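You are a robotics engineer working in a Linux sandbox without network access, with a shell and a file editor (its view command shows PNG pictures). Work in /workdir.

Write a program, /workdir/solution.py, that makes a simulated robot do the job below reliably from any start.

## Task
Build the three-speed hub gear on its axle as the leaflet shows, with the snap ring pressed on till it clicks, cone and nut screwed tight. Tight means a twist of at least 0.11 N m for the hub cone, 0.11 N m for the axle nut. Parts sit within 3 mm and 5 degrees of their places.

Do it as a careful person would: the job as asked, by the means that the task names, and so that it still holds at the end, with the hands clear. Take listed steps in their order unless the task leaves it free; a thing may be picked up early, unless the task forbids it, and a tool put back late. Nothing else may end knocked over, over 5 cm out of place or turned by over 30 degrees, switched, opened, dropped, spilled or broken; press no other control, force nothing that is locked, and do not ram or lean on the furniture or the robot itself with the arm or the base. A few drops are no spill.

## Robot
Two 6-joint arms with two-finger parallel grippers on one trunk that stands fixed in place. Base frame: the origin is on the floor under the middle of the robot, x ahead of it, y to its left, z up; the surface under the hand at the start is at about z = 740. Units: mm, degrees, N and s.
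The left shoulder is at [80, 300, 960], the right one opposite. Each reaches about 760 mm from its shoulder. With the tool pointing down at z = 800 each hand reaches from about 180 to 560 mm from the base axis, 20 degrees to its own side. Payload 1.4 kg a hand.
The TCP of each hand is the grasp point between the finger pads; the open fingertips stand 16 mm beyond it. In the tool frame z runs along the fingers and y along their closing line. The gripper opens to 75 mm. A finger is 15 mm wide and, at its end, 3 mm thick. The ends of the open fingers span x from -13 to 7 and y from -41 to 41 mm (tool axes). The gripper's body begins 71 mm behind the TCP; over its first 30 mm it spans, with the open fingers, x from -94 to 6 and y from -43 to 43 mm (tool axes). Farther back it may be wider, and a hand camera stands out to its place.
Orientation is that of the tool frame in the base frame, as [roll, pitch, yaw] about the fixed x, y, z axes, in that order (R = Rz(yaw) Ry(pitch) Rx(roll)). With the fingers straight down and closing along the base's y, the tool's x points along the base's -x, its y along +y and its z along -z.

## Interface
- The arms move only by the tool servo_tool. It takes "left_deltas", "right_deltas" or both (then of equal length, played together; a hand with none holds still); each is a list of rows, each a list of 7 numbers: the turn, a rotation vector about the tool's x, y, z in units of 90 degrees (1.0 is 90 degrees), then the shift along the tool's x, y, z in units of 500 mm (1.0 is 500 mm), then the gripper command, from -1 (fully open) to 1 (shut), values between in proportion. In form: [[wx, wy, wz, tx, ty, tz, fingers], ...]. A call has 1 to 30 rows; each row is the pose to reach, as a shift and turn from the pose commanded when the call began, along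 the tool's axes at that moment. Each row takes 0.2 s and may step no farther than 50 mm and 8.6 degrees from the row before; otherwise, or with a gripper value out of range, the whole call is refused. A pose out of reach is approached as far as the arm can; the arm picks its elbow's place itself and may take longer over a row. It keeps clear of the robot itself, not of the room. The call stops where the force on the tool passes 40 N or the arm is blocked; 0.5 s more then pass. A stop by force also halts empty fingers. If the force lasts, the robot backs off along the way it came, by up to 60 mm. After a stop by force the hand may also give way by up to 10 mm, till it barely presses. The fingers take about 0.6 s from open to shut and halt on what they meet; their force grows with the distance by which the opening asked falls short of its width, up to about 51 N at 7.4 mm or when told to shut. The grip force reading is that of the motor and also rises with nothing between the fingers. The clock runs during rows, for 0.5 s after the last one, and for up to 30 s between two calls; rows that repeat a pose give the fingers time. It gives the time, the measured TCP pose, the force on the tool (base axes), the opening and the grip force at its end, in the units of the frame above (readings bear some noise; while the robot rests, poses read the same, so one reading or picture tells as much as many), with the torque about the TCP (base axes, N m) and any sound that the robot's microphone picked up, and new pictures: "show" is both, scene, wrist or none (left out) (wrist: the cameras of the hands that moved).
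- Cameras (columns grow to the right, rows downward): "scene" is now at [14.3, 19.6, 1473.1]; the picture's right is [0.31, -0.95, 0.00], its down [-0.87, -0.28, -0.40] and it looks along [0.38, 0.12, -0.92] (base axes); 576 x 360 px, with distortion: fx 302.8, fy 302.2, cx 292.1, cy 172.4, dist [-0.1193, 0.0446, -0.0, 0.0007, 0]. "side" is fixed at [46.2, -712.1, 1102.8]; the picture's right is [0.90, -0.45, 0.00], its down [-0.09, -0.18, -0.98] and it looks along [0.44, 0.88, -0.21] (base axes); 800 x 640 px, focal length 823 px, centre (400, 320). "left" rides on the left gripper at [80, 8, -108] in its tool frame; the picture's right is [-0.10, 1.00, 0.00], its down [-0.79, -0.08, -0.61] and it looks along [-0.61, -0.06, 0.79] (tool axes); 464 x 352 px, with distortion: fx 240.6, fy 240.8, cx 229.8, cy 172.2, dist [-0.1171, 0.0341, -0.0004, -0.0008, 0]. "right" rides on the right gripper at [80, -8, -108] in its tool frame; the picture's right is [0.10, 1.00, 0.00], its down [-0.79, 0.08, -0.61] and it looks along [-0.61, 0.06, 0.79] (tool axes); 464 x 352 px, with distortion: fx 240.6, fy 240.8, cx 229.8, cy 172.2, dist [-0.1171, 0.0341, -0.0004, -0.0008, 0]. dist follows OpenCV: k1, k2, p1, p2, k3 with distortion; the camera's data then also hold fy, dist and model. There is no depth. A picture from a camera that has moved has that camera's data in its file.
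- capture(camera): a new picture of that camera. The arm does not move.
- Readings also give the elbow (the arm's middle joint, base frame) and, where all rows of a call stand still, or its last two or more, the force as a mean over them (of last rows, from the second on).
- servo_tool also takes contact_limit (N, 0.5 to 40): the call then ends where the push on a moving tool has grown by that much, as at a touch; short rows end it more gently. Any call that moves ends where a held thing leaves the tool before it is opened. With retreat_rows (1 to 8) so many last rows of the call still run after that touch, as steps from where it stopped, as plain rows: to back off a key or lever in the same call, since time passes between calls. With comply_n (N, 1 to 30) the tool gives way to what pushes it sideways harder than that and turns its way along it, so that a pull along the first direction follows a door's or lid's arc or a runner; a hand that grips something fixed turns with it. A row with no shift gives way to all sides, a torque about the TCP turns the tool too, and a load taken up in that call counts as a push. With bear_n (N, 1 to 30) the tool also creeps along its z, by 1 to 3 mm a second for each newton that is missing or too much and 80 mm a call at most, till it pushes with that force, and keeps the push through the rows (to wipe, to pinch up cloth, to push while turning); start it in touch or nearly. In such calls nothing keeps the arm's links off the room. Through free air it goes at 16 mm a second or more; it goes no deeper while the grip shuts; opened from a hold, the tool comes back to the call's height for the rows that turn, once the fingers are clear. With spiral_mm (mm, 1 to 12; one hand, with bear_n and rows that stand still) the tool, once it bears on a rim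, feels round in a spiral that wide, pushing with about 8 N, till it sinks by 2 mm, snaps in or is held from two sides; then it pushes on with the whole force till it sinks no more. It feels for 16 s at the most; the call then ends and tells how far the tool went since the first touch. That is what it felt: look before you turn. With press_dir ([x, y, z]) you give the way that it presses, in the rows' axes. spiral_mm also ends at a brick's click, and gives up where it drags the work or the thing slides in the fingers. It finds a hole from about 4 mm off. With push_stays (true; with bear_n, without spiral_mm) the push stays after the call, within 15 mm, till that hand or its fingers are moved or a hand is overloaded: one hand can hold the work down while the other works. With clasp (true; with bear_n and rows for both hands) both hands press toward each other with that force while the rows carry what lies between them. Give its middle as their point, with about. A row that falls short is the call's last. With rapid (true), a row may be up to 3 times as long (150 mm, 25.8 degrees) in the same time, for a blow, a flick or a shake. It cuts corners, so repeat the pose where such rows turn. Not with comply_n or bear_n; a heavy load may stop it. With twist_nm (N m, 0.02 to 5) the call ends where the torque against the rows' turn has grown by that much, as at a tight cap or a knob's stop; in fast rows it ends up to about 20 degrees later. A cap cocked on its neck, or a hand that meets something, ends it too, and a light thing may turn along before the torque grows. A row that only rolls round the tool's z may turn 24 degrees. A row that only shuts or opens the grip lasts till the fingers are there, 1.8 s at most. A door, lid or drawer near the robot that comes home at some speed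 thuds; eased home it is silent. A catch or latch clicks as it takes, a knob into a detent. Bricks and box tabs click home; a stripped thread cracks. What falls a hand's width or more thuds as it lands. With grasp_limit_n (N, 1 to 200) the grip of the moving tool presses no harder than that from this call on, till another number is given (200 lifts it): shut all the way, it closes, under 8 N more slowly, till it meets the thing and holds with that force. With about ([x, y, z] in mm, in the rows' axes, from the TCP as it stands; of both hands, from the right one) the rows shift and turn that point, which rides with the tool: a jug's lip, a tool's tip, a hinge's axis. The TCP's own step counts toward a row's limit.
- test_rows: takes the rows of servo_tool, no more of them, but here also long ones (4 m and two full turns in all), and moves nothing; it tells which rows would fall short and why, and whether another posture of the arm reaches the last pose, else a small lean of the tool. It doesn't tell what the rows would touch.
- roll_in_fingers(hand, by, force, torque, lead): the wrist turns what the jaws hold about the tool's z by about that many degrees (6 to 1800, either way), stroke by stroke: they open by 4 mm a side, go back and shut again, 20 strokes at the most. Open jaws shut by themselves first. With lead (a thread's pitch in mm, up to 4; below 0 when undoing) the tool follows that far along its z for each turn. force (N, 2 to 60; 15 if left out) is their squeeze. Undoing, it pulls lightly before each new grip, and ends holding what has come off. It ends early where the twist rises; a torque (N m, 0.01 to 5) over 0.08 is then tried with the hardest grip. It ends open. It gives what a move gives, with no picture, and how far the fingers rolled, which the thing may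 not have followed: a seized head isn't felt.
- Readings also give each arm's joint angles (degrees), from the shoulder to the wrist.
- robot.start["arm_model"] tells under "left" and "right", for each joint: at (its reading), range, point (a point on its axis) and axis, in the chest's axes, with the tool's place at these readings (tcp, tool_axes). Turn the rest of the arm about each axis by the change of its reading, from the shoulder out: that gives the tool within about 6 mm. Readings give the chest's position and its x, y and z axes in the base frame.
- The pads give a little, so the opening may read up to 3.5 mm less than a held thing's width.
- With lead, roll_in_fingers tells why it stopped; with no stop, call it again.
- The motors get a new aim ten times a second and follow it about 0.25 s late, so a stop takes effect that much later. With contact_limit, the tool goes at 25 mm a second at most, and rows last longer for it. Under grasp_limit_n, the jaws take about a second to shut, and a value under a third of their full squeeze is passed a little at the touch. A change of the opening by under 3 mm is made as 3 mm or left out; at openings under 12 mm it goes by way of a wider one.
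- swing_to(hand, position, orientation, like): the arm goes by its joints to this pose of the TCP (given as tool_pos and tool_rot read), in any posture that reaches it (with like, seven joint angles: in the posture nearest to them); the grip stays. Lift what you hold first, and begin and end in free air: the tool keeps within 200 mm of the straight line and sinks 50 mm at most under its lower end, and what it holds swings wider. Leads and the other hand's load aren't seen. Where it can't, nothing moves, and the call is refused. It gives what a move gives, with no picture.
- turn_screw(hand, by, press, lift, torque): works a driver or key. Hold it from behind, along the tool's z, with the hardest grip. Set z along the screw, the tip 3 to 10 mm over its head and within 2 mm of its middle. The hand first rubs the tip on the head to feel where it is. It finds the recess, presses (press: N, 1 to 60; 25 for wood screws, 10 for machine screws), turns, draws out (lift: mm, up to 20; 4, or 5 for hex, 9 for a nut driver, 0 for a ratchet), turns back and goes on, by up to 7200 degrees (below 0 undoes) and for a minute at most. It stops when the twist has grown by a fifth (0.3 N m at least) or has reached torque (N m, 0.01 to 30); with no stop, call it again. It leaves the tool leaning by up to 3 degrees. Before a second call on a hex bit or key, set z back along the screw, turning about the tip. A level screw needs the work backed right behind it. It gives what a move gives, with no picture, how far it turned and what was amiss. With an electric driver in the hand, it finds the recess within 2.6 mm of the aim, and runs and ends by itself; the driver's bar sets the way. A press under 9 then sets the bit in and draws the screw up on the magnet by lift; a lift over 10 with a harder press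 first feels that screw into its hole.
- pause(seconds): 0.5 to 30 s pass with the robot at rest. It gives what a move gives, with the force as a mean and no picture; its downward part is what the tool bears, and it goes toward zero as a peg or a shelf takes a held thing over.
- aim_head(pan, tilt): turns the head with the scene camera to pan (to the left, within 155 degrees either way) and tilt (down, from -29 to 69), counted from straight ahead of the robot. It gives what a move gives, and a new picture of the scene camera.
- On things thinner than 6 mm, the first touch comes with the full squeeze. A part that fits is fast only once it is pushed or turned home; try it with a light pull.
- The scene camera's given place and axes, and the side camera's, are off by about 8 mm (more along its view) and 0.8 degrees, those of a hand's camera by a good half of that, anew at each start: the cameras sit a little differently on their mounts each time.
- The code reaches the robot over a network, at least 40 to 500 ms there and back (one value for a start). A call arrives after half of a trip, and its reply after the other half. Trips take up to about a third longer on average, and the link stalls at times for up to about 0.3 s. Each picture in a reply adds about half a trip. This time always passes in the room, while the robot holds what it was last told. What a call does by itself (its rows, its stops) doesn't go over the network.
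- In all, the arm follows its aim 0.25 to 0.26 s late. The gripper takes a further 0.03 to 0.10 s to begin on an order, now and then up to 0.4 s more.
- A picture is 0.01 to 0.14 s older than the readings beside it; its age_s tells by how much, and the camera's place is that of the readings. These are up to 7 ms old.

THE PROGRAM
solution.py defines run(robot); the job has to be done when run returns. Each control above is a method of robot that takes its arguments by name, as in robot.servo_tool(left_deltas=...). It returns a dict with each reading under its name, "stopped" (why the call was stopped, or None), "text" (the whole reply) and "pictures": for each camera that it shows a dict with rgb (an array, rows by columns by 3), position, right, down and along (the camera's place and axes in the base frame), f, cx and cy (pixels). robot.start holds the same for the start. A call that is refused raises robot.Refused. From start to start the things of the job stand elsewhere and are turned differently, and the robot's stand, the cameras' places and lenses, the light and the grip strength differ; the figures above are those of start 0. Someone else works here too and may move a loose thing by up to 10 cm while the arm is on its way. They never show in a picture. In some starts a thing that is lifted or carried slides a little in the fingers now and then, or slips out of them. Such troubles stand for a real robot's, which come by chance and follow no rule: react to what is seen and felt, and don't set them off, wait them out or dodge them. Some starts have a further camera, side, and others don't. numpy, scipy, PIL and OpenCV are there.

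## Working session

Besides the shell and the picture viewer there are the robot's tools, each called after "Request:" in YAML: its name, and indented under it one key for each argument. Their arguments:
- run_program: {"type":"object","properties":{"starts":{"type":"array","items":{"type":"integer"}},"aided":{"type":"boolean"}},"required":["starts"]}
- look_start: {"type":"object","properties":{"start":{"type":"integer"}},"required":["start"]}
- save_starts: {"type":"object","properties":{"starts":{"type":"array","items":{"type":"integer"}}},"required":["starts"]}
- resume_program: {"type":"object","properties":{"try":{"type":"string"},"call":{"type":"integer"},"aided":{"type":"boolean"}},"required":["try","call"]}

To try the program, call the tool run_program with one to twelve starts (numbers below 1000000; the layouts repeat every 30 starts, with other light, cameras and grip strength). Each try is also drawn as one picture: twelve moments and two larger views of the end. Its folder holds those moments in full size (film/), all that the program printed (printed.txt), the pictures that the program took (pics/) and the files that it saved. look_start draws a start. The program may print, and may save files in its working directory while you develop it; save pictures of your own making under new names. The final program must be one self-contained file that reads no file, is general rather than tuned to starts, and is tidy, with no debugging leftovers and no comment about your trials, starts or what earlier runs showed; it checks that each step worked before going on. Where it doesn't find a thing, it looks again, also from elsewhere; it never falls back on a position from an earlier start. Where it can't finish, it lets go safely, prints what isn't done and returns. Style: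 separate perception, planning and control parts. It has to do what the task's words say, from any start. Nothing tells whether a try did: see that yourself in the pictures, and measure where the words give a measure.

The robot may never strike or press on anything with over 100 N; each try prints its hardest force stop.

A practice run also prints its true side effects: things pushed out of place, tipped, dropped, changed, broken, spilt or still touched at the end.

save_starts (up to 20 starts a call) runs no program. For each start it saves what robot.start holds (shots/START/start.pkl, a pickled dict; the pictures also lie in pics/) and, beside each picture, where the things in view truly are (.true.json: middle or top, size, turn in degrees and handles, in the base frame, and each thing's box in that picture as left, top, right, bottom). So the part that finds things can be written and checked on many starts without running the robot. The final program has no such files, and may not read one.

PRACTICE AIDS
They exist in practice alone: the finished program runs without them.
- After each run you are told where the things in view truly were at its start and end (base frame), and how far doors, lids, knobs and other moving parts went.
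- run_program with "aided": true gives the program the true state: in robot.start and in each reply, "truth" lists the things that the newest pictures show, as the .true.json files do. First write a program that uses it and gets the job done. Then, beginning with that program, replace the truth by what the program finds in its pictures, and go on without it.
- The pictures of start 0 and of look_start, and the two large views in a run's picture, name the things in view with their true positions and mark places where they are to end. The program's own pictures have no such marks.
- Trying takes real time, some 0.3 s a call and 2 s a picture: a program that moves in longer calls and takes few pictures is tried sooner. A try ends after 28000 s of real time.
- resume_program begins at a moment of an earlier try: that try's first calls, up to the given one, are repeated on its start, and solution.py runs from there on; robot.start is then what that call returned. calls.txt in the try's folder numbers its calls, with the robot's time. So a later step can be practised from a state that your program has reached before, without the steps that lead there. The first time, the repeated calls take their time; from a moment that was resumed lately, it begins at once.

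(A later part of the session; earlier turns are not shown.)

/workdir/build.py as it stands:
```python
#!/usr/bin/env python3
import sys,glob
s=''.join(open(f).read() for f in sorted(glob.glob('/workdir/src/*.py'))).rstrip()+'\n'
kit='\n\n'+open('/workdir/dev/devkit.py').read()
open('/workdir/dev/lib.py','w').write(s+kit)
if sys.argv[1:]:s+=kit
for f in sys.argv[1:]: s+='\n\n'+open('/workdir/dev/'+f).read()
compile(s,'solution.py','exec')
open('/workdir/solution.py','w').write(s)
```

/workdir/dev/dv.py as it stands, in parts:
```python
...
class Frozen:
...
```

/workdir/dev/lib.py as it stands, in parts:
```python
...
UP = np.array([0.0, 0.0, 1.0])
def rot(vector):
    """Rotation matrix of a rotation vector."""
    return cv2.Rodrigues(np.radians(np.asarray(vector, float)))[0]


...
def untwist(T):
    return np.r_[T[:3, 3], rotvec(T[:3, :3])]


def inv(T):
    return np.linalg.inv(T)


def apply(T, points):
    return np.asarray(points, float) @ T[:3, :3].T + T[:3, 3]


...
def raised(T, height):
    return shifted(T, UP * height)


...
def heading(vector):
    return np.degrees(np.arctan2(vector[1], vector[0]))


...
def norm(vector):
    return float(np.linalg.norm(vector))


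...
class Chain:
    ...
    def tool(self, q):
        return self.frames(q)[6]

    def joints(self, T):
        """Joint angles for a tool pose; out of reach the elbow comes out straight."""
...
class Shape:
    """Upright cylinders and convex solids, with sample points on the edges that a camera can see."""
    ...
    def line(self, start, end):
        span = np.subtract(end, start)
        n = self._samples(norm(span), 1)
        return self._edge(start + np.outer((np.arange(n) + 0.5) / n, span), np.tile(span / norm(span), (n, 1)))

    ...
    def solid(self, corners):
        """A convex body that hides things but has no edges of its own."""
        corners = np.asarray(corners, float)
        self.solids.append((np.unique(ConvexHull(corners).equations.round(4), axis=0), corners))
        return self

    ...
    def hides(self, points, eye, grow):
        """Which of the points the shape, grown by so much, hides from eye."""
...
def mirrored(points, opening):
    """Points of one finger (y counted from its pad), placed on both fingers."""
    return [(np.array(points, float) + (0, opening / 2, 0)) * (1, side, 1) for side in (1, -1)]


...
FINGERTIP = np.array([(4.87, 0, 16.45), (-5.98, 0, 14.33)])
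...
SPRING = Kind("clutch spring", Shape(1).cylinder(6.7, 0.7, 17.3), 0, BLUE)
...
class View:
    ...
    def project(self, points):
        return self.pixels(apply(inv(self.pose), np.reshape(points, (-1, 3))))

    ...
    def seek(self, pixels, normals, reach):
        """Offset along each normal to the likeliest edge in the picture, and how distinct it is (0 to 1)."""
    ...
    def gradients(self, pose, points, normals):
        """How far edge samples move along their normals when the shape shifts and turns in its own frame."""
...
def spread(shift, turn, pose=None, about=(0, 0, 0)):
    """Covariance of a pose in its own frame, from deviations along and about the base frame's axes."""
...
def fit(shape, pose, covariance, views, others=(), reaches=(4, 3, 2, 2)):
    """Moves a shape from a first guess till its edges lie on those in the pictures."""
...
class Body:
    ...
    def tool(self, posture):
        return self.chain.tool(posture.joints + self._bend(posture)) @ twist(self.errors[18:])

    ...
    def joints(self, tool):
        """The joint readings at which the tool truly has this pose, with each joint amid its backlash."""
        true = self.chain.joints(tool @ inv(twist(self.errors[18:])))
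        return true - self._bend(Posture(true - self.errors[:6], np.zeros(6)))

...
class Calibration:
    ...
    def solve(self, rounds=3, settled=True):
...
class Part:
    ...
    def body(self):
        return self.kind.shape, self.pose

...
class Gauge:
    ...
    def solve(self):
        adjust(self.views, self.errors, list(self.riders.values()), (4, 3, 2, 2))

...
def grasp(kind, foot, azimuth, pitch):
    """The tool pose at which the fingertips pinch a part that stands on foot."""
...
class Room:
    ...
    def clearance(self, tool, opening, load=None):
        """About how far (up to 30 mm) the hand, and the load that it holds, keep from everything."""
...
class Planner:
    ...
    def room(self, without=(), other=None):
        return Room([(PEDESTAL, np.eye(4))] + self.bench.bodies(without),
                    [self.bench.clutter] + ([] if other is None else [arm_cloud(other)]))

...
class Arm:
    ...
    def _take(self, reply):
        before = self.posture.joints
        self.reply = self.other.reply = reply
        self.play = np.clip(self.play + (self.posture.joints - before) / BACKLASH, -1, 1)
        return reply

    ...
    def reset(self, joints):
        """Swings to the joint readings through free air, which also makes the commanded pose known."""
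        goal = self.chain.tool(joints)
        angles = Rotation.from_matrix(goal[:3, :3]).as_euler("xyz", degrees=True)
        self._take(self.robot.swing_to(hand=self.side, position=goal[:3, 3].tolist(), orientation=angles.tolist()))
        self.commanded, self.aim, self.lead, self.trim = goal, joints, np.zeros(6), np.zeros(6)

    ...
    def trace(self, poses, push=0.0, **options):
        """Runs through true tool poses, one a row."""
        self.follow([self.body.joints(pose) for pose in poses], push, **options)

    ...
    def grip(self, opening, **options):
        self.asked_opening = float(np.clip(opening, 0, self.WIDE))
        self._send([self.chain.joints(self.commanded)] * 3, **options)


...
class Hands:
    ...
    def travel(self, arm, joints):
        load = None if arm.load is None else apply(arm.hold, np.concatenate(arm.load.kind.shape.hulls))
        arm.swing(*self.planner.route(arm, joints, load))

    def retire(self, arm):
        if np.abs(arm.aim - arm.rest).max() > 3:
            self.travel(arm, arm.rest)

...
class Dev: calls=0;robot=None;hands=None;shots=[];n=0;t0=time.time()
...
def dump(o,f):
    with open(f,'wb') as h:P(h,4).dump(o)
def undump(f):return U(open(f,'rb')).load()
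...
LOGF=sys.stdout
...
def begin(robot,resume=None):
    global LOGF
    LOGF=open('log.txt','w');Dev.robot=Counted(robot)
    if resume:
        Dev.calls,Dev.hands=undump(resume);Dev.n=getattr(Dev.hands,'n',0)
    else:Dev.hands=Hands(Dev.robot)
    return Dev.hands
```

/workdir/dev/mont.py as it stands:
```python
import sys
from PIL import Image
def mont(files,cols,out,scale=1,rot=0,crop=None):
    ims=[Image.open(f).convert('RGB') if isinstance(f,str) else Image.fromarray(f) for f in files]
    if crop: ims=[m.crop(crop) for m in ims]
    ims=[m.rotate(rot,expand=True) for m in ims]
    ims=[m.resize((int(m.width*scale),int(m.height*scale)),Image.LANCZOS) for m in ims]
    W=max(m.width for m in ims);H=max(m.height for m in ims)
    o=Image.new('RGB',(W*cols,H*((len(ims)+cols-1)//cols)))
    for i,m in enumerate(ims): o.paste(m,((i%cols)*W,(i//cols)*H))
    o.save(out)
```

View /workdir/pics/a.png

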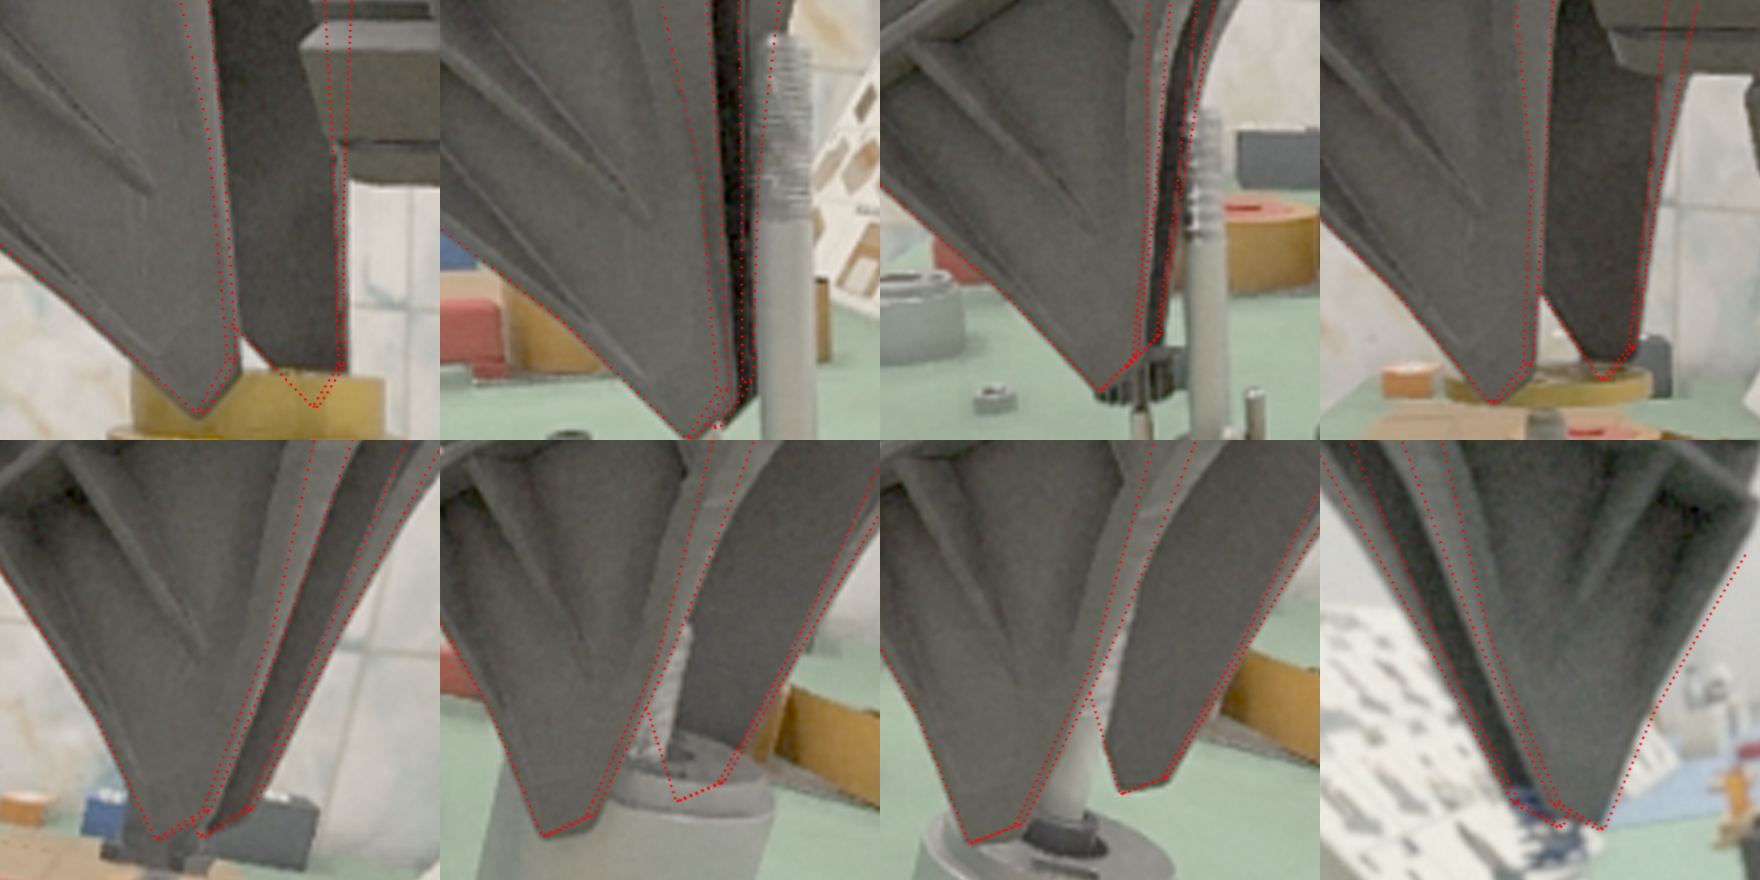

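```bash
cd /workdir/dev; cat > t5.py <<'E'
from dv import *
class Outline(Shape):
    def edges(self, eye):
        points, tangents = super().edges(eye)
        rim = ~self.hides(2 * points - eye, eye, -0.1)
        return points[rim], tangents[rim]
def fingers(d,opening):
    S=[[(d.f0, 0, d.t0), (d.f0, 3.34, d.t0), (d.b0, d.w0, d.h0),(d.b0, 0, d.h0)],
       [(d.f1, 1.4, -11.25), (d.f1, 7.77, -11.25), (d.b1, d.w1, -11.25),(d.b1, 1.2, -11.25)],
       [(d.f2, 2.8, -35), (d.f2, 17.7, -35), (d.b2, d.w2, -35),(d.b2, 2.5, -35)]]
    sh=Shape(2)
    for side in (0,1):
        P=[mirrored(s,opening)[side] for s in S]
        for a,b in zip(P,P[1:]):
            sh.solid(np.r_[a,b])
            for p,q in zip(a,b):sh.line(p,q)
        for p,q in zip(P[0],np.roll(P[0],1,0)):sh.line(p,q)
    return sh
D=dict(f0=4.87,t0=16.45,b0=-5.98,h0=14.33,w0=3.3,f1=5.57,b1=-30.8,w1=6,f2=5.55,b2=-51.6,w2=15)
ns=lambda d:type('d',(),d)
obs=[]
for run in ('025','027','028','029'):
  for f in sorted(glob.glob(f'../runs/{run}_start0/n*.pkl')):
    tag,kind,pose,views,bodies=undump(f)
    if tag!='gauge' or (run in('028','029') and int(f[-7:-4])>82):continue
    v=views[1];sh,tool=v.blockers[1];v.blockers=v.blockers[:1];v.attention=None;v.slack=.01
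    obs.append([v,tool,v.other.opening,[(kind.shape,pose)]+[b for b in bodies if norm(b[1][:2,3]-pose[:2,3])<45],f[8:11]+f[-8:-4],tool.copy()])
print(len(obs));keys=list(D)
def vis(v,sh,T,others):
    P,uv,n,w=v.edges(sh,T,others);eye=(inv(T)@v.pose)[:3,3];k=~sh.hides(2*P-eye,eye,-.1);return P[k],uv[k],n[k],w[k]
cov=spread(1.5,.3)
for it in range(6):
    A=np.eye(len(keys))/1**2;b=np.zeros(len(keys));rs=[]
    for o in obs:
        v,T,op,oth=o[:4]
        with Frozen() as F:
            sh=fingers(ns(D),op);alt=[]
            for k in keys:F.i=0;alt.append(fingers(ns({**D,k:D[k]+.02}),op))
        sh.__class__=Outline;f=fit(sh,o[5],cov,[v],oth,(4,3,2));T=o[1]=f.pose;sh.__class__=Shape
        P,uv,n,w=vis(v,sh,T,oth);off,g=v.seek(uv,n,2);idx=cKDTree(sh.points).query(P)[1]
        K=np.array([((v.project(apply(T,a.points[idx]))-uv)*n).sum(1)/.02 for a in alt]).T
        r=-off;w=w*g/(1+(off/.8)**2)**2;J=v.gradients(T,P,n)
        Hi=np.linalg.inv(J.T@(J*w[:,None])+np.linalg.inv(cov));B=K.T@(J*w[:,None]);x=untwist(inv(o[5])@T)
        A+=K.T@(K*w[:,None])-B@Hi@B.T;b+=K.T@(w*r)-B@Hi@(J.T@(w*r)+np.linalg.inv(cov)@x);rs.append((np.sqrt((w*r*r).sum()/w.sum()),f.score,*x))
    for k,x in zip(keys,-np.linalg.solve(A,b)):D[k]+=x
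    print(np.mean(rs,0),np.std(rs,0)[2:],{k:round(float(v),2) for k,v in D.items()})
for o,r in list(zip(obs,rs))[::3]:print(o[4],o[2],np.array(r))
E
python3 t5.py
```

```text
63Traceback (most recent call last):
  File "/workdir/dev/t5.py", line 39, in <module>
    sh.__class__=Outline;f=fit(sh,o[5],cov,[v],oth,(4,3,2));T=o[1]=f.pose;sh.__class__=Shape
                           ~~~^^^^^^^^^^^^^^^^^^^^^^^^^^^^^
  File "/workdir/dev/lib.py", line 662, in fit
    points, pixels, normals, weights = view.edges(shape, at, others)
                                       ~~~~~~~~~~^^^^^^^^^^^^^^^^^^^
  File "/workdir/dev/lib.py", line 593, in edges
    keep[keep] = self.sees(apply(pose, points[keep]), others)
                 ~~~~~~~~~^^^^^^^^^^^^^^^^^^^^^^^^^^^^^^^^^^^
  File "/workdir/dev/lib.py", line 581, in sees
    into = inv(pose)
  File "/workdir/dev/lib.py", line 54, in inv
    return np.linalg.inv(T)
           ~~~~~~~~~~~~~^^^
    ainv = _umath_linalg.inv(a, signature=signature)
    raise LinAlgError("Singular matrix")
numpy.linalg.LinAlgError: Singular matrix
```

```bash
cd /workdir/dev; sed -i "s/^    v=views\[1\];sh,tool=v.blockers\[1\]/    if abs(np.linalg.det(pose)-1)>1e-3 or any(abs(np.linalg.det(b[1])-1)>1e-3 for b in bodies):continue\n&/" t5.py; python3 t5.py
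```

```text
51
[ 0.26  0.82 -0.1  -0.18  1.25  0.04  0.16  0.02] [0.58 0.22 0.8  0.12 0.11 0.08] {'f0': 5.17, 't0': 17.0, 'b0': -5.69, 'h0': 15.97, 'w0': 3.11, 'f1': 5.6, 'b1': -31.07, 'w1': 7.35, 'f2': 5.55, 'b2': -52.87, 'w2': 16.57}
[ 0.21  0.88 -0.04 -0.2   0.36 -0.01  0.06  0.04] [0.56 0.3  0.52 0.07 0.12 0.07] {'f0': 5.22, 't0': 16.99, 'b0': -5.56, 'h0': 16.53, 'w0': 2.91, 'f1': 5.56, 'b1': -31.02, 'w1': 7.88, 'f2': 5.54, 'b2': -53.34, 'w2': 17.19}
[ 0.19  0.89 -0.   -0.22  0.12 -0.03  0.02  0.04] [0.56 0.32 0.52 0.07 0.12 0.07] {'f0': 5.23, 't0': 16.95, 'b0': -5.47, 'h0': 16.77, 'w0': 2.79, 'f1': 5.54, 'b1': -30.91, 'w1': 8.14, 'f2': 5.53, 'b2': -53.51, 'w2': 17.37}
[ 0.19  0.9   0.   -0.25  0.06 -0.03  0.01  0.05] [0.55 0.33 0.52 0.07 0.12 0.07] {'f0': 5.23, 't0': 16.91, 'b0': -5.42, 'h0': 16.87, 'w0': 2.75, 'f1': 5.53, 'b1': -30.85, 'w1': 8.26, 'f2': 5.53, 'b2': -53.57, 'w2': 17.42}
[ 0.19  0.9   0.   -0.26  0.04 -0.03  0.    0.05] [0.55 0.33 0.52 0.07 0.12 0.07] {'f0': 5.24, 't0': 16.89, 'b0': -5.39, 'h0': 16.91, 'w0': 2.73, 'f1': 5.53, 'b1': -30.8, 'w1': 8.33, 'f2': 5.53, 'b2': -53.6, 'w2': 17.43}
[ 0.19  0.9   0.   -0.26  0.03 -0.03 -0.    0.05] [0.55 0.33 0.52 0.07 0.12 0.07] {'f0': 5.24, 't0': 16.88, 'b0': -5.37, 'h0': 16.94, 'w0': 2.72, 'f1': 5.53, 'b1': -30.77, 'w1': 8.38, 'f2': 5.54, 'b2': -53.62, 'w2': 17.42}
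025n004 46.7 [ 0.23  0.92 -0.13 -0.85  1.09  0.11  0.11  0.2 ]
025n007 54.5 [ 0.24  0.81  0.08 -0.23  0.23 -0.14 -0.17  0.16]
025n013 3.9 [ 0.16  0.94  0.32 -0.06  0.04 -0.07 -0.14  0.06]
025n019 3.9 [ 0.17  0.94  0.38 -0.18  0.17 -0.05 -0.07 -0.  ]
025n025 3.9 [ 0.22  0.89  0.4  -0.25  0.31 -0.06 -0.09 -0.03]
025n028 12.9 [ 0.24  0.87  0.62 -0.    0.08 -0.03 -0.05 -0.06]
027n039 13.8 [ 0.19  0.87 -0.68 -0.46 -0.44 -0.05  0.09  0.04]
027n042 13.8 [ 0.2   0.88 -0.8  -0.46 -0.57 -0.07  0.14  0.05]
028n047 13.3 [ 0.1   0.99  0.3  -0.11  0.07 -0.01 -0.01  0.  ]
028n053 42.6 [ 0.17  0.94  0.12 -0.3   0.21  0.01  0.05  0.  ]
028n056 42.6 [ 0.13  0.95  0.05 -0.37  0.23  0.04  0.04  0.07]
028n059 42.6 [ 0.25  0.81 -0.27 -0.01  0.5   0.06  0.06  0.02]
028n065 13.8 [ 0.21  0.81  0.31 -0.51 -0.09 -0.04 -0.11  0.08]
028n071 54.7 [ 0.23  0.9  -0.2  -0.77  0.74  0.11 -0.04  0.24]
028n074 54.7 [ 0.23  0.84  0.5   0.01  0.18 -0.07 -0.06 -0.04]
028n080 13.3 [ 0.17  0.93 -0.04  0.2  -1.37  0.    0.02  0.02]
029n080 13.3 [ 0.24  0.88 -2.36 -1.47 -0.49 -0.2   0.5   0.17]
```

```bash
cd /workdir/dev
python3 - <<'E'
import numpy as np
np.set_printoptions(precision=2,suppress=True,linewidth=220)
M=np.loadtxt('../runs/029_start0/moves.txt');M=M[M[:,1]<0]
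prev=None
for m in M:
    aim,trim,lead,rd,play=m[4:].reshape(5,6)
    if prev is not None and 628<m[0]<682:print(int(m[0]),int(m[3]),'dcmd',(aim+lead-prev[0])[:5],'dread',(rd-prev[1])[:5],'cmd-rd',(aim+lead-rd)[:5],'lead',lead[:5],'goal-rd',(aim-trim-rd)[:5])
    prev=aim+lead,rd
E
```

```text
631 2 dcmd [-0.07  0.9   0.12 -1.02 -0.03] dread [ 0.01  0.51  0.82 -1.53 -0.  ] cmd-rd [-0.05  0.45 -0.34 -0.47  0.11] lead [ 0.08  0.31  0.06 -0.64  0.5 ] goal-rd [-0.13  0.14 -0.4   0.17 -0.39]
632 3 dcmd [ 0.    0.9   0.41 -1.3   0.  ] dread [-0.06  0.79  0.23 -1.02  0.02] cmd-rd [ 0.01  0.56 -0.16 -0.75  0.1 ] lead [ 0.08  0.31  0.06 -0.64  0.5 ] goal-rd [-0.06  0.25 -0.23 -0.11 -0.41]
634 5 dcmd [ 0.   -4.6  -3.1   8.27  0.  ] dread [ 0.04 -3.77 -2.99  6.66  0.02] cmd-rd [-0.03 -0.27 -0.28  0.86  0.08] lead [ 0.08 -0.31 -0.06  0.64  0.5 ] goal-rd [-0.11  0.04 -0.22  0.22 -0.42]
637 9 dcmd [ 34.17 -20.85   8.18  12.4    1.23] dread [ 34.22 -20.5    7.56  12.67   1.18] cmd-rd [-0.09 -0.62  0.34  0.59  0.12] lead [ 0.14 -0.31  0.06  0.64  0.53] goal-rd [-0.23 -0.31  0.28 -0.2  -0.41]
642 5 dcmd [  0.03  10.7  -14.17   3.86   0.01] dread [ -0.1    9.69 -13.4    3.71   0.15] cmd-rd [ 0.04  0.38 -0.43  0.74 -0.01] lead [ 0.14  0.31 -0.06  0.64  0.53] goal-rd [-0.1   0.07 -0.37 -0.05 -0.54]
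646 3 dcmd [-0.81 -2.24  5.13 -5.42 -1.56] dread [-0.8  -1.7   5.26 -4.46 -1.34] cmd-rd [ 0.03 -0.16 -0.55 -0.22 -0.23] lead [-0.14 -0.31  0.06 -0.64 -0.53] goal-rd [ 0.17  0.15 -0.61  0.27  0.3 ]
647 2 dcmd [ 0.33  0.71 -0.56  1.39  1.22] dread [ 0.21  0.28 -0.8   0.42  0.59] cmd-rd [ 0.14  0.27 -0.31  0.75  0.39] lead [ 0.14  0.31 -0.06  0.59  0.53] goal-rd [-0.05 -0.13  0.19 -0.15 -0.3 ]
651 2 dcmd [ 0.17 -0.98  0.76 -1.71  0.08] dread [ 0.23 -0.32  0.2  -0.28  0.06] cmd-rd [ 0.08 -0.39  0.25 -0.67  0.41] lead [ 0.14 -0.31  0.06 -0.64  0.53] goal-rd [-0.11 -0.17  0.63 -0.34 -0.28]
652 2 dcmd [-0.04 -0.13  0.43 -0.27 -1.21] dread [-0.08 -0.09  0.38 -0.19 -0.52] cmd-rd [ 0.12 -0.43  0.29 -0.76 -0.27] lead [ 0.11 -0.31  0.06 -0.64 -0.53] goal-rd [-0.03 -0.08  0.25 -0.15  0.24]
656 2 dcmd [ 0.07  1.05 -0.75  0.66 -0.04] dread [ 0.04  0.65 -0.67 -0.28 -0.18] cmd-rd [ 0.15 -0.03  0.21  0.18 -0.14] lead [ 0.14  0.31 -0.06 -0.05 -0.53] goal-rd [-0.03 -0.29  0.29  0.2   0.38]
657 2 dcmd [ 0.02 -0.8   0.33  0.79  1.28] dread [ 0.07 -0.65  0.94  0.41  0.64] cmd-rd [ 0.1  -0.18 -0.4   0.56  0.5 ] lead [ 0.14 -0.31  0.06  0.64  0.53] goal-rd [-0.1   0.35 -0.65 -0.21 -0.26]
661 2 dcmd [ 0.04  0.86 -0.39 -1.45  0.17] dread [ 0.05  0.37 -0.31 -0.56  0.14] cmd-rd [ 0.09  0.31 -0.48 -0.33  0.53] lead [ 0.14  0.31 -0.06 -0.64  0.53] goal-rd [-0.11  0.22 -0.61  0.18 -0.23]
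662 2 dcmd [-0.08  0.18 -0.42  0.8  -1.22] dread [ 0.1   0.05 -0.2  -0.05 -0.  ] cmd-rd [-0.08  0.43 -0.7   0.52 -0.68] lead [ 0.07  0.31 -0.06  0.07 -0.53] goal-rd [-0.21  0.17 -0.41  0.23 -0.23]
666 9 dcmd [-0.24  0.69  0.9  -2.04 -0.09] dread [-0.35  0.52  0.83 -3.05 -0.47] cmd-rd [ 0.02  0.6  -0.62  1.53 -0.31] lead [-0.14  0.31  0.06 -0.64 -0.53] goal-rd [ 0.17  0.25 -0.27  1.86  0.26]
667 3 dcmd [ 0.    0.02 -1.98  3.12  0.  ] dread [ 0.04  0.23 -1.84  3.42  0.  ] cmd-rd [-0.01  0.4  -0.76  1.23 -0.32] lead [-0.14  0.31 -0.06  0.64 -0.53] goal-rd [ 0.13  0.04 -0.29  0.28  0.25]
671 2 dcmd [-0.13 -3.23  5.43 -6.6  -0.17] dread [-0.16 -2.63  4.86 -4.63 -0.29] cmd-rd [ 0.02 -0.21 -0.2  -0.73 -0.19] lead [-0.14 -0.31  0.06 -0.64 -0.53] goal-rd [ 0.16  0.06  0.15 -0.4   0.38]
672 2 dcmd [ 0.32  0.23  0.09 -0.31  1.28] dread [ 0.26  0.09 -0.01 -0.57  0.65] cmd-rd [ 0.07 -0.06 -0.1  -0.47  0.44] lead [ 0.14 -0.11  0.06 -0.64  0.53] goal-rd [-0.1  -0.03  0.16  0.17 -0.27]
676 2 dcmd [-0.01 -1.97  3.34 -3.01  0.05] dread [-0.05 -1.63  3.02 -2.49  0.11] cmd-rd [ 0.11 -0.41  0.22 -0.99  0.37] lead [ 0.13 -0.31  0.06 -0.64  0.53] goal-rd [-0.06 -0.17  0.48 -0.35 -0.34]
680 9 dcmd [ 0.02  0.33  2.74 -3.12  0.02] dread [-0.03 -0.34  2.98 -3.75 -0.05] cmd-rd [ 0.16  0.26 -0.02 -0.37  0.44] lead [ 0.14  0.31  0.06 -0.64  0.53] goal-rd [-0.02 -0.07  0.07  0.26 -0.13]
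681 3 dcmd [ 0.    0.33  1.07 -1.4   0.  ] dread [ 0.14  0.27  1.   -2.17 -0.  ] cmd-rd [0.02 0.32 0.05 0.39 0.45] lead [ 0.14  0.31  0.06 -0.64  0.53] goal-rd [-0.16 -0.01  0.14  1.02 -0.13]
```

```bash
cd /workdir; cat > dev/x1.py <<'E'
def run(robot):
    h=begin(robot,'/workdir/runs/028_start0/cp_built10.pkl');b=h.bench;R=Dev.robot;out={}
    arm=h.arms[1];h.retire(arm.other)
    foot=b.axle+(0,-70,150);T=grasp(SPRING,foot,heading(foot-arm.chain.base),28)
    h.travel(arm,arm.body.joints(raised(T,20)));arm.grip(14)
    def err(z):return apply(arm.tool,FINGERTIP[0])-apply(raised(T,z),FINGERTIP[0])
    def cyc(name,n,f):
        L=[]
        for i in range(n):
            arm.trace([raised(T,10)]*2);arm.trace([raised(T,z) for z in(8,6,4,3)]);e=err(3);f();L.append(np.r_[e,err(0)])
        L=np.array(L);out[name]=L
        print(name,'mean',L.mean(0),'sd',L.std(0),'sd of change',(L[:,3:]-L[:,:3]).std(0),file=LOGF,flush=True)
    cyc('rows3',12,lambda:arm.trace([raised(T,z) for z in(2,1,0)]))
    cyc('rows1',12,lambda:arm.trace([raised(T,0)]))
    cyc('rows9',10,lambda:arm.trace([raised(T,z) for z in np.linspace(3,0,10)[1:]]))
    L=[]
    for i in range(4):
        arm.trace([raised(T,10)]*2);arm.trace([raised(T,z) for z in(8,6,4,3)]);e=err(3)
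        r=arm._take(R.servo_tool(right_deltas=[[0]*6+[1-2*14/75]],bear_n=2,press_dir=(arm.commanded[:3,:3].T@-UP).tolist(),show='none'))
        print('bear',e,err(3),r['stopped'],r['text'][-200:] if i==0 else '',file=LOGF,flush=True)
        arm.reset(arm.body.joints(raised(T,10)))
    pickle.dump(out,open('out.pkl','wb'))
E
./build.py x1.py
```

```text
(no output)
```

Request:
resume_program:
  try: "028_start0"
  call: 617

```text
start 0: the program ran to its end; ended at 1135 s after 121 calls; force stops 0; side effects: none; picture: runs/030_start0/film.png
truly, at the start (base frame, mm): planet cage middle [369.0, 134.0, 749.0], turned -79.0 degrees; pinion pin middle [384.0, -37.0, 764.0], turned -88.0 degrees; planet pinion middle [455.0, 141.0, 745.0], turned 22.0 degrees; pinion pin middle [385.0, -77.0, 764.0], turned -88.0 degrees; planet pinion middle [498.0, 298.0, 745.0], turned 144.0 degrees; pinion pin middle [387.0, -117.0, 764.0], turned -88.0 degrees; planet pinion middle [307.0, 232.0, 745.0], turned 96.0 degrees; cage plate middle [441.0, -50.0, 762.0], turned -48.0 degrees; sliding clutch middle [444.0, 341.0, 749.0], turned 67.0 degrees; gear ring middle [308.0, 426.0, 760.0], turned -89.0 degrees; clutch spring middle [626.0, -198.0, 749.0], turned -124.0 degrees; pawl middle [251.0, -50.0, 747.0], turned -121.0 degrees; pawl middle [488.0, 14.0, 742.0], turned 155.0 degrees; ball ring middle [590.0, 136.0, 750.0], turned -142.0 degrees; sprocket driver middle [613.0, 18.0, 754.0], turned 65.0 degrees; sprocket middle [464.0, -134.0, 762.0], turned -78.0 degrees
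truly, at the end (base frame, mm): planet cage middle [458.0, 80.0, 791.0], turned 164.0 degrees; sliding clutch middle [458.0, 80.0, 824.0], turned 38.0 degrees; gear ring middle [459.0, 79.0, 808.0], turned -171.0 degrees; clutch spring middle [626.0, -198.0, 749.0], turned -124.0 degrees; pawl middle [251.0, -50.0, 747.0], turned -121.0 degrees; pawl middle [488.0, 14.0, 742.0], turned 155.0 degrees; ball ring middle [590.0, 136.0, 750.0], turned -142.0 degrees; sprocket driver middle [613.0, 18.0, 754.0], turned 65.0 degrees; sprocket middle [464.0, -134.0, 762.0], turned -78.0 degrees; hub ball race middle [435.0, -215.0, 762.0], turned -88.0 degrees; snap ring middle [498.0, -216.0, 762.0], turned -88.0 degrees; hub cone middle [511.0, 229.0, 747.0], turned -62.0 degrees; axle nut middle [367.0, 323.0, 744.0], turned 162.0 degrees; hub parts board middle [449.0, -130.0, 752.0], turned -88.0 degrees; red tape gun middle [452.0, 567.0, 769.0], turned 5.0 degrees; hub leaflet middle [795.0, 85.0, 873.0], turned -92.0 degrees
```

```bash
cd /workdir; cat runs/030_start0/log.txt
```

```text
rows3 mean [ 0.83  0.6  -0.13  0.83  0.62  0.09] sd [0.33 0.72 1.47 0.72 0.58 0.7 ] sd of change [0.7  0.54 1.29]
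rows1 mean [ 1.88 -0.15  0.33  1.91 -0.18  0.89] sd [0.8  0.25 0.71 0.8  0.49 0.7 ] sd of change [0.75 0.62 1.12]
rows9 mean [ 3.23 -0.52  1.07  3.33 -0.43  0.43] sd [0.59 0.46 0.72 0.6  0.33 0.8 ] sd of change [0.79 0.61 0.69]
bear [ 3.73 -0.98  1.09] [ 3.76 -0.95 -0.51] None 1173.1]
right joints allow a turn about the tool's z of: [120.0, -120.0]
chest position: [0.1, -0.2, 960.0]
chest axes: [[1.0, 0.0, 0.0], [0.0, 1.0, 0.0], [0.0, 0.0, 1.0]]
head pan, tilt: [18.0, 66.2]
bear [ 1.56 -0.18 -0.16] [ 1.57 -0.17 -0.66] None 
bear [ 0.75 -0.69  0.28] [ 0.87 -0.56 -0.82] None 
bear [ 0.63 -0.71 -0.28] [ 0.55 -0.76 -1.44] None 
```

```bash
cd /workdir/dev; cat plot.py; python3 - <<'E'
import numpy as np,pickle
from plot import *
np.set_printoptions(precision=2,suppress=True,linewidth=220)
M=np.loadtxt('../runs/030_start0/moves.txt');M=M[M[:,1]<0][1:]
from dv import *
h=undump('../runs/028_start0/cp_built10.pkl')[1];ch=h.arms[1].chain
E=[]
for m in M:
    aim,trim,lead,rd,play=m[4:].reshape(5,6)
    A,B=ch.tool(aim+lead),ch.tool(rd);E.append(np.r_[m[0],m[3],(B-A)[:3,3],rd-aim-lead])
E=np.array(E)
for k in (1,):print(E[k:102:3][:,[0,2,3,4,5,6,7,8,9,10]])
print(E[102:][:,[0,2,3,4,5,6,7,8,9,10]])
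E
```

```text
import numpy as np,cv2
def panels(P,cols,out,W=300,H=220):
    rows=(len(P)+cols-1)//cols;im=np.full((rows*H,cols*W,3),255,np.uint8);C=[(0,0,220),(0,150,0),(220,0,0),(0,140,220),(160,0,160),(90,90,90)]
    for k,(title,series) in enumerate(P):
        x0,y0=k%cols*W,k//cols*H;X=np.concatenate([s[0] for s in series]);Y=np.concatenate([s[1] for s in series]);a,b,c,d=X.min(),X.max()+1e-9,Y.min(),Y.max()+1e-9
        f=lambda x,y:(int(x0+10+(x-a)/(b-a)*(W-20)),int(y0+H-10-(y-c)/(d-c)*(H-35)))
        cv2.rectangle(im,(x0,y0),(x0+W,y0+H),(0,0,0))
        if c<0<d:cv2.line(im,f(a,0),f(b,0),(200,200,200))
        if a<0<b:cv2.line(im,f(0,c),f(0,d),(200,200,200))
        cv2.putText(im,f'{title} x {a:.3g}..{b:.3g} y {c:.3g}..{d:.3g}',(x0+3,y0+13),0,.38,(0,0,0),1,cv2.LINE_AA)
        for j,s in enumerate(series):
            for i,(x,y) in enumerate(zip(s[0],s[1])):
                cv2.circle(im,f(x,y),2,C[j%6],-1)
                if len(s)>2 and i:cv2.line(im,f(s[0][i-1],s[1][i-1]),f(x,y),C[j%6])
    cv2.imwrite(out,im)
[[622.    -1.4   -0.83   0.5    0.01  -0.16   0.05   0.37  -0.15  -0.3 ]
 [625.    -1.01  -0.43   0.9    0.05  -0.12  -0.06   0.36  -0.03  -0.26]
 [628.    -0.71   0.57   3.2    0.11  -0.05  -0.67   0.79  -0.04  -0.29]
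 [631.     0.1   -0.03   2.2   -0.02   0.03  -0.57   0.61  -0.11  -0.24]
 [634.    -0.51  -0.73   0.5   -0.02   0.23  -0.64   0.88  -0.06  -0.32]
 [637.     0.49  -0.13   0.3   -0.03   0.04  -0.12   0.05  -0.01  -0.24]
 [640.    -0.3   -0.63   2.2   -0.02  -0.14  -0.3    0.51  -0.01  -0.23]
 [643.     0.09  -1.63   3.7   -0.17  -0.06  -0.84   1.17  -0.14  -0.28]
 [646.    -0.5   -0.73   2.81  -0.01  -0.21  -0.33   0.6   -0.    -0.22]
 [649.    -0.71  -0.92   3.61  -0.01  -0.1   -0.75   1.12  -0.01  -0.23]
 [652.    -0.71  -2.03  -0.69  -0.15   0.01  -0.02   0.47  -0.13  -0.25]
 [655.    -1.01  -0.23   3.3    0.07  -0.04  -0.77   1.08  -0.02  -0.24]
 [658.    -0.01  -1.43   2.41  -0.11   0.18  -0.99   1.28  -0.01  -0.22]
 [661.    -0.5   -1.13   1.    -0.05  -0.14  -0.07   0.37  -0.02  -0.26]
 [664.     0.3   -2.23   2.31  -0.23  -0.18  -0.29   0.64  -0.12  -0.24]
 [667.    -0.11  -1.53   1.4   -0.11  -0.13  -0.17   0.47  -0.    -0.22]
 [670.     0.2   -0.93   3.21  -0.08   0.08  -0.95   1.14  -0.04  -0.29]
 [673.     0.5   -1.63   2.5   -0.2    0.14  -0.93   1.15  -0.15  -0.3 ]
 [676.     0.59  -2.13   1.21  -0.25  -0.08  -0.2    0.45  -0.12  -0.26]
 [679.     1.09  -1.03   3.4   -0.15   0.05  -0.87   0.9   -0.03  -0.26]
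 [682.     0.59  -0.93   2.3   -0.12   0.18  -0.9    0.99  -0.06  -0.31]
 [685.     0.89  -1.43   2.7   -0.2    0.15  -0.96   1.07  -0.1   -0.22]
 [688.     1.09  -1.62   2.6   -0.2    0.36  -1.34   1.44  -0.01  -0.22]
 [691.     2.89  -1.53   2.91  -0.36   0.33  -1.22   0.96  -0.13  -0.27]
 [694.     0.49  -2.13   3.1   -0.2   -0.04  -0.73   1.04  -0.    -0.22]
 [697.     1.39  -1.53   2.    -0.21   0.25  -0.95   0.97  -0.01  -0.23]
 [700.     2.09  -0.33   2.4   -0.16   0.67  -1.76   1.45  -0.04  -0.27]
 [703.     2.29  -1.33   3.61  -0.3    0.33  -1.41   1.25  -0.15  -0.3 ]
 [706.     1.19  -1.42   3.6   -0.2    0.29  -1.42   1.49  -0.05  -0.3 ]
 [709.     2.09  -2.42   2.71  -0.38   0.13  -0.89   0.92  -0.14  -0.29]
 [712.     1.89  -1.73   3.21  -0.27   0.3   -1.3    1.27  -0.04  -0.28]
 [715.     2.6   -2.63   4.01  -0.43   0.28  -1.45   1.44  -0.12  -0.24]
 [718.     2.89  -1.13   4.2   -0.29   0.57  -1.97   1.67  -0.05  -0.3 ]
 [721.     1.99  -2.33   2.61  -0.36   0.03  -0.67   0.71  -0.13  -0.27]]
[[723.     5.84  -0.29  -0.02  -0.46   0.96  -1.48   0.35  -0.13  -0.27]
 [724.     2.89  -2.73   3.1   -0.46   0.44  -1.54   1.47  -0.13  -0.27]
 [727.     1.37  -0.15  -2.24  -0.02   0.18   0.25  -0.54   0.35   0.22]
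 [728.    -0.31  -0.73   1.83  -0.04   0.04  -0.57   0.79   0.09   0.29]
 [731.     0.78   0.25  -3.23  -0.03   0.24   0.35  -0.6    0.09   0.29]
 [732.    -1.11  -1.23   2.23  -0.03  -0.11  -0.46   0.93   0.04   0.21]
 [735.     0.78   0.34  -3.14  -0.03   0.25   0.31  -0.57   0.04   0.21]
 [736.    -1.31  -1.12   1.73  -0.01  -0.12  -0.32   0.8    0.05   0.23]]
```

```bash
cd /workdir; cat > dev/x1.py <<'E'
def run(robot):
    h=begin(robot,'/workdir/runs/028_start0/cp_built10.pkl');b=h.bench;R=Dev.robot;out={}
    h.retire(h.arms[0])
    def p(*a):print(*a,file=LOGF,flush=True)
    for arm,off,pitch,z0 in ((h.arms[1],(0,-70,150),28,0),(h.arms[1],(-30,-95,-8.5),40,0),(h.arms[0],(-30,75,-8.5),28,0)):
        h.retire(arm.other)
        foot=b.axle+off;az=heading(foot-arm.chain.base);T=grasp(SPRING,foot,az,pitch);Q=rot(UP*az).T
        p('clear',h.planner.room().clearance(raised(T,8),14))
        h.travel(arm,arm.body.joints(raised(T,40)));arm.grip(14)
        def err():return Q@(apply(arm.tool,FINGERTIP[0])-apply(T,FINGERTIP[0]))
        for rows,n in ((1,3),(2,3),(3,3),(5,3),(3,1.5),(3,6),(8,3),(8,6)):
            arm.reset(arm.body.joints(raised(T,25)));arm.trace([raised(T,z) for z in(20,15,10,7,5)]);e=err();f0=arm.reply[arm.side+'_wrist_force']
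            q=arm.aim;d=(inv(arm.chain.tool(q))@arm.chain.tool(arm.body.joints(raised(T,0))))[:3,3];t=arm.reply['clock']
            r=arm._take(R.servo_tool(**{arm.side+'_deltas':[[0]*6+[1-2*14/75]]*rows},bear_n=n,press_dir=(d/norm(d)).tolist(),show='none'))
            p(rows,n,'from',e,'moved',err()-e,'f',f0,r[arm.side+'_wrist_force'],r['stopped'],round(r['clock']-t,1),[(k,v) for k,v in r.items() if k not in robot.start and k not in('text','pictures','stopped')])
        arm.reset(arm.body.joints(raised(T,40)))
E
./build.py x1.py
```

```text
(no output)
```

Request:
resume_program:
  try: "028_start0"
  call: 617

```text
start 0: the program ran to its end; ended at 1093 s after 83 calls; force stops 0; side effects: none; picture: runs/031_start0/film.png
truly, at the start (base frame, mm): planet cage middle [369.0, 134.0, 749.0], turned -79.0 degrees; pinion pin middle [384.0, -37.0, 764.0], turned -88.0 degrees; planet pinion middle [455.0, 141.0, 745.0], turned 22.0 degrees; pinion pin middle [385.0, -77.0, 764.0], turned -88.0 degrees; planet pinion middle [498.0, 298.0, 745.0], turned 144.0 degrees; pinion pin middle [387.0, -117.0, 764.0], turned -88.0 degrees; planet pinion middle [307.0, 232.0, 745.0], turned 96.0 degrees; cage plate middle [441.0, -50.0, 762.0], turned -48.0 degrees; sliding clutch middle [444.0, 341.0, 749.0], turned 67.0 degrees; gear ring middle [308.0, 426.0, 760.0], turned -89.0 degrees; clutch spring middle [626.0, -198.0, 749.0], turned -124.0 degrees; pawl middle [251.0, -50.0, 747.0], turned -121.0 degrees; pawl middle [488.0, 14.0, 742.0], turned 155.0 degrees; ball ring middle [590.0, 136.0, 750.0], turned -142.0 degrees; sprocket driver middle [613.0, 18.0, 754.0], turned 65.0 degrees; sprocket middle [464.0, -134.0, 762.0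], turned -78.0 degrees
truly, at the end (base frame, mm): planet cage middle [458.0, 80.0, 791.0], turned 164.0 degrees; sliding clutch middle [458.0, 80.0, 824.0], turned 38.0 degrees; gear ring middle [459.0, 79.0, 808.0], turned -171.0 degrees; clutch spring middle [626.0, -198.0, 749.0], turned -124.0 degrees; pawl middle [251.0, -50.0, 747.0], turned -121.0 degrees; pawl middle [488.0, 14.0, 742.0], turned 155.0 degrees; ball ring middle [590.0, 136.0, 750.0], turned -142.0 degrees; sprocket driver middle [613.0, 18.0, 754.0], turned 65.0 degrees; sprocket middle [470.0, -128.0, 762.0], turned -80.0 degrees; hub ball race middle [438.0, -209.0, 762.0], turned -89.0 degrees; snap ring middle [501.0, -211.0, 762.0], turned -89.0 degrees; hub cone middle [511.0, 229.0, 747.0], turned -62.0 degrees; axle nut middle [367.0, 323.0, 744.0], turned 162.0 degrees; pedal frame middle [368.0, -450.0, 782.0], turned -84.0 degrees; dust cap middle [363.0, -355.0, 757.0], turned -90.0 degrees; rubber tread middle [473.0, -396.0, 774.0], turned -96.0 degrees
```

```bash
cd /workdir; cut -c1-250 runs/031_start0/log.txt
```

```text
clear 30.0
1 3 from [-0.58 -0.06  2.31] moved [-0.45  0.05 -2.17] f [1.9, 1.4, 1.1] [3.2, 1.5, 0.9] None 0.9 [("right joints allow a turn about the tool's z of", [120.0, -120.0])]
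2 3 from [-0.75 -0.06  2.23] moved [ 0.77 -0.19 -2.36] f [1.3, 0.8, 2.3] [0.8, 0.7, 1.4] None 1.1 [('left_mean force', [1.24, 0.34, -0.07]), ('right_mean force', [1.23, 1.11, 0.85]), ("right joints allow a turn about the tool's z of", [120.0, -120.0]
3 3 from [ 1.54 -0.23  5.63] moved [-0.05  0.04 -6.2 ] f [0.3, 0.4, 1.8] [-0.3, 0.5, 1.1] None 1.3 [('left_mean force', [0.84, -0.04, 0.17]), ('right_mean force', [0.02, -0.1, 1.24]), ("right joints allow a turn about the tool's z of", [120.0, -120.0
5 3 from [-0.65 -0.2   5.11] moved [  0.57   0.04 -10.22] f [1.0, 0.6, 0.8] [-0.1, 0.1, 1.2] None 1.7 [('left_mean force', [0.77, -0.1, -0.1]), ('right_mean force', [-0.18, -0.06, 1.47]), ("right joints allow a turn about the tool's z of", [120.0, -1
3 1.5 from [0.94 0.21 3.85] moved [ 0.29 -0.02 -3.12] f [-0.7, -0.1, 1.2] [-0.6, 0.1, 1.0] None 1.3 [('left_mean force', [0.51, 0.09, -0.07]), ('right_mean force', [-0.26, -0.15, 1.47]), ("right joints allow a turn about the tool's z of", [120.0, -12
3 6 from [-0.92  0.06  4.62] moved [ 0.45  0.06 -7.02] f [-0.5, -0.5, 1.9] [0.1, 0.1, 1.6] None 1.4 [('left_mean force', [0.78, 0.21, -0.3]), ('right_mean force', [-0.57, -0.28, 1.45]), ("right joints allow a turn about the tool's z of", [120.0, -120
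8 3 from [-0.46  0.05  4.79] moved [  0.25   0.03 -19.2 ] f [0.3, -0.9, 1.4] [0.5, 0.0, 1.6] None 2.4 [('left_mean force', [0.46, -0.06, -0.08]), ('right_mean force', [-0.07, -0.2, 1.51]), ("right joints allow a turn about the tool's z of", [120.0, -
8 6 from [-0.76 -0.3   3.94] moved [  1.41   0.01 -23.46] f [1.4, 1.4, 2.4] [0.0, 0.8, 0.6] None 2.3 [('left_mean force', [0.54, -0.01, -0.03]), ('right_mean force', [-0.15, 0.03, 1.48]), ("right joints allow a turn about the tool's z of", [120.0, -1
clear 0.04848302012899541
1 3 from [ 8.43  0.23 10.94] moved [0.73 0.03 0.34] f [-5.5, -3.5, 12.0] [-2.0, 0.0, 6.3] None 0.9 [("right joints allow a turn about the tool's z of", [120.0, -120.0])]
2 3 from [ 6.44  0.21 10.84] moved [ 1.19 -0.    0.71] f [-0.4, -0.6, 6.2] [-0.5, -0.8, 6.1] None 1.1 [('left_mean force', [0.3, 0.01, -0.25]), ('right_mean force', [-1.97, -0.54, 7.41]), ("right joints allow a turn about the tool's z of", [120.0, -1
3 3 from [ 7.42 -0.38 11.11] moved [ 0.4  -0.    0.44] f [-3.6, -1.3, 10.7] [-1.3, -0.5, 4.8] None 1.4 [('left_mean force', [0.24, 0.08, -0.12]), ('right_mean force', [-2.53, -1.31, 6.46]), ("right joints allow a turn about the tool's z of", [120.0, 
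5 3 from [ 8.28 -0.24 10.95] moved [ 0.63 -0.03  0.83] f [-2.7, -2.4, 10.8] [1.0, 0.9, 2.8] None 1.8 [('left_mean force', [0.23, -0.02, -0.06]), ('right_mean force', [-1.05, -0.29, 5.68]), ("right joints allow a turn about the tool's z of", [120.0, -
3 1.5 from [ 6.8   0.04 10.84] moved [ 1.66 -0.06  1.2 ] f [-3.4, -2.8, 10.0] [0.4, 1.2, 2.1] None 1.3 [('left_mean force', [0.13, -0.1, -0.22]), ('right_mean force', [-0.35, 0.4, 4.51]), ("right joints allow a turn about the tool's z of", [120.0, -1
3 6 from [ 6.69  0.26 11.01] moved [ 0.8  -0.    0.17] f [-4.3, -3.4, 10.2] [-3.0, -2.6, 7.9] None 1.4 [('left_mean force', [0.45, -0.14, -0.26]), ('right_mean force', [-3.1, -2.46, 8.41]), ("right joints allow a turn about the tool's z of", [120.0, 
8 3 from [ 7.69  0.37 10.71] moved [ 2.1  -0.09 -0.16] f [-3.7, -2.4, 12.2] [-3.7, -3.5, 10.5] None 2.4 [('left_mean force', [0.18, -0.14, -0.03]), ('right_mean force', [-1.99, -1.1, 6.95]), ("right joints allow a turn about the tool's z of", [120.0,
8 6 from [ 6.96  0.43 11.2 ] moved [1.05 0.24 0.26] f [-3.9, -3.4, 10.3] [-1.9, -1.9, 8.2] None 2.6 [('left_mean force', [-0.01, -0.12, -0.07]), ('right_mean force', [-2.93, -2.56, 7.95]), ("right joints allow a turn about the tool's z of", [120.0, -
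clear 5.298225110576624
1 3 from [ 0.32 -1.    5.62] moved [ 0.37  0.13 -0.8 ] f [-0.8, 0.3, 1.3] [-0.8, -0.6, 2.3] None 1.0 []
2 3 from [-0.36 -0.63  5.32] moved [-0.9  -0.01 -3.1 ] f [0.0, 0.5, 2.3] [-1.7, -0.4, 1.6] None 1.2 [('left_mean force', [-0.16, 0.25, 1.69]), ('right_mean force', [1.6, -0.51, -0.21])]
3 3 from [-0.   -0.79  6.63] moved [-0.21  0.12 -4.81] f [-1.1, -0.6, 1.9] [-0.7, 0.2, 2.6] None 1.3 [('left_mean force', [-0.62, 0.13, 1.83]), ('right_mean force', [1.61, 0.01, 0.07])]
5 3 from [ 0.59 -0.67  4.41] moved [-0.14 -0.   -3.6 ] f [0.1, 0.0, 2.0] [-3.8, 2.3, 12.4] None 1.7 [('left_mean force', [-2.66, 1.14, 6.84]), ('right_mean force', [0.61, 0.06, -0.45])]
3 1.5 from [-0.88 -0.71  4.52] moved [ 0.21  0.13 -2.11] f [-2.2, 0.4, 1.9] [-0.9, 1.0, 1.7] None 1.3 [('left_mean force', [-0.91, 0.58, 1.58]), ('right_mean force', [0.46, -0.09, -0.6])]
3 6 from [-0.58 -0.7   6.52] moved [ 0.07 -0.01 -5.61] f [-2.1, -0.1, 1.2] [-4.6, 1.9, 14.6] None 1.3 [('left_mean force', [-2.19, 0.73, 5.97]), ('right_mean force', [0.11, -0.1, -0.18])]
8 3 from [ 0.12 -0.7   5.42] moved [ 0.2  0.  -2.9] f [-0.8, -0.7, 1.8] [-0.1, -0.3, 1.2] None 2.3 [('left_mean force', [-1.8, 0.57, 5.61]), ('right_mean force', [0.35, -0.16, -0.19])]
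8 6 from [ 0.   -0.7   5.82] moved [ 0.12  0.01 -3.77] f [-0.4, 0.1, 2.2] [-0.8, 0.8, -0.6] None 2.4 [('left_mean force', [-1.98, 0.7, 7.09]), ('right_mean force', [0.41, 0.05, -0.04])]
```

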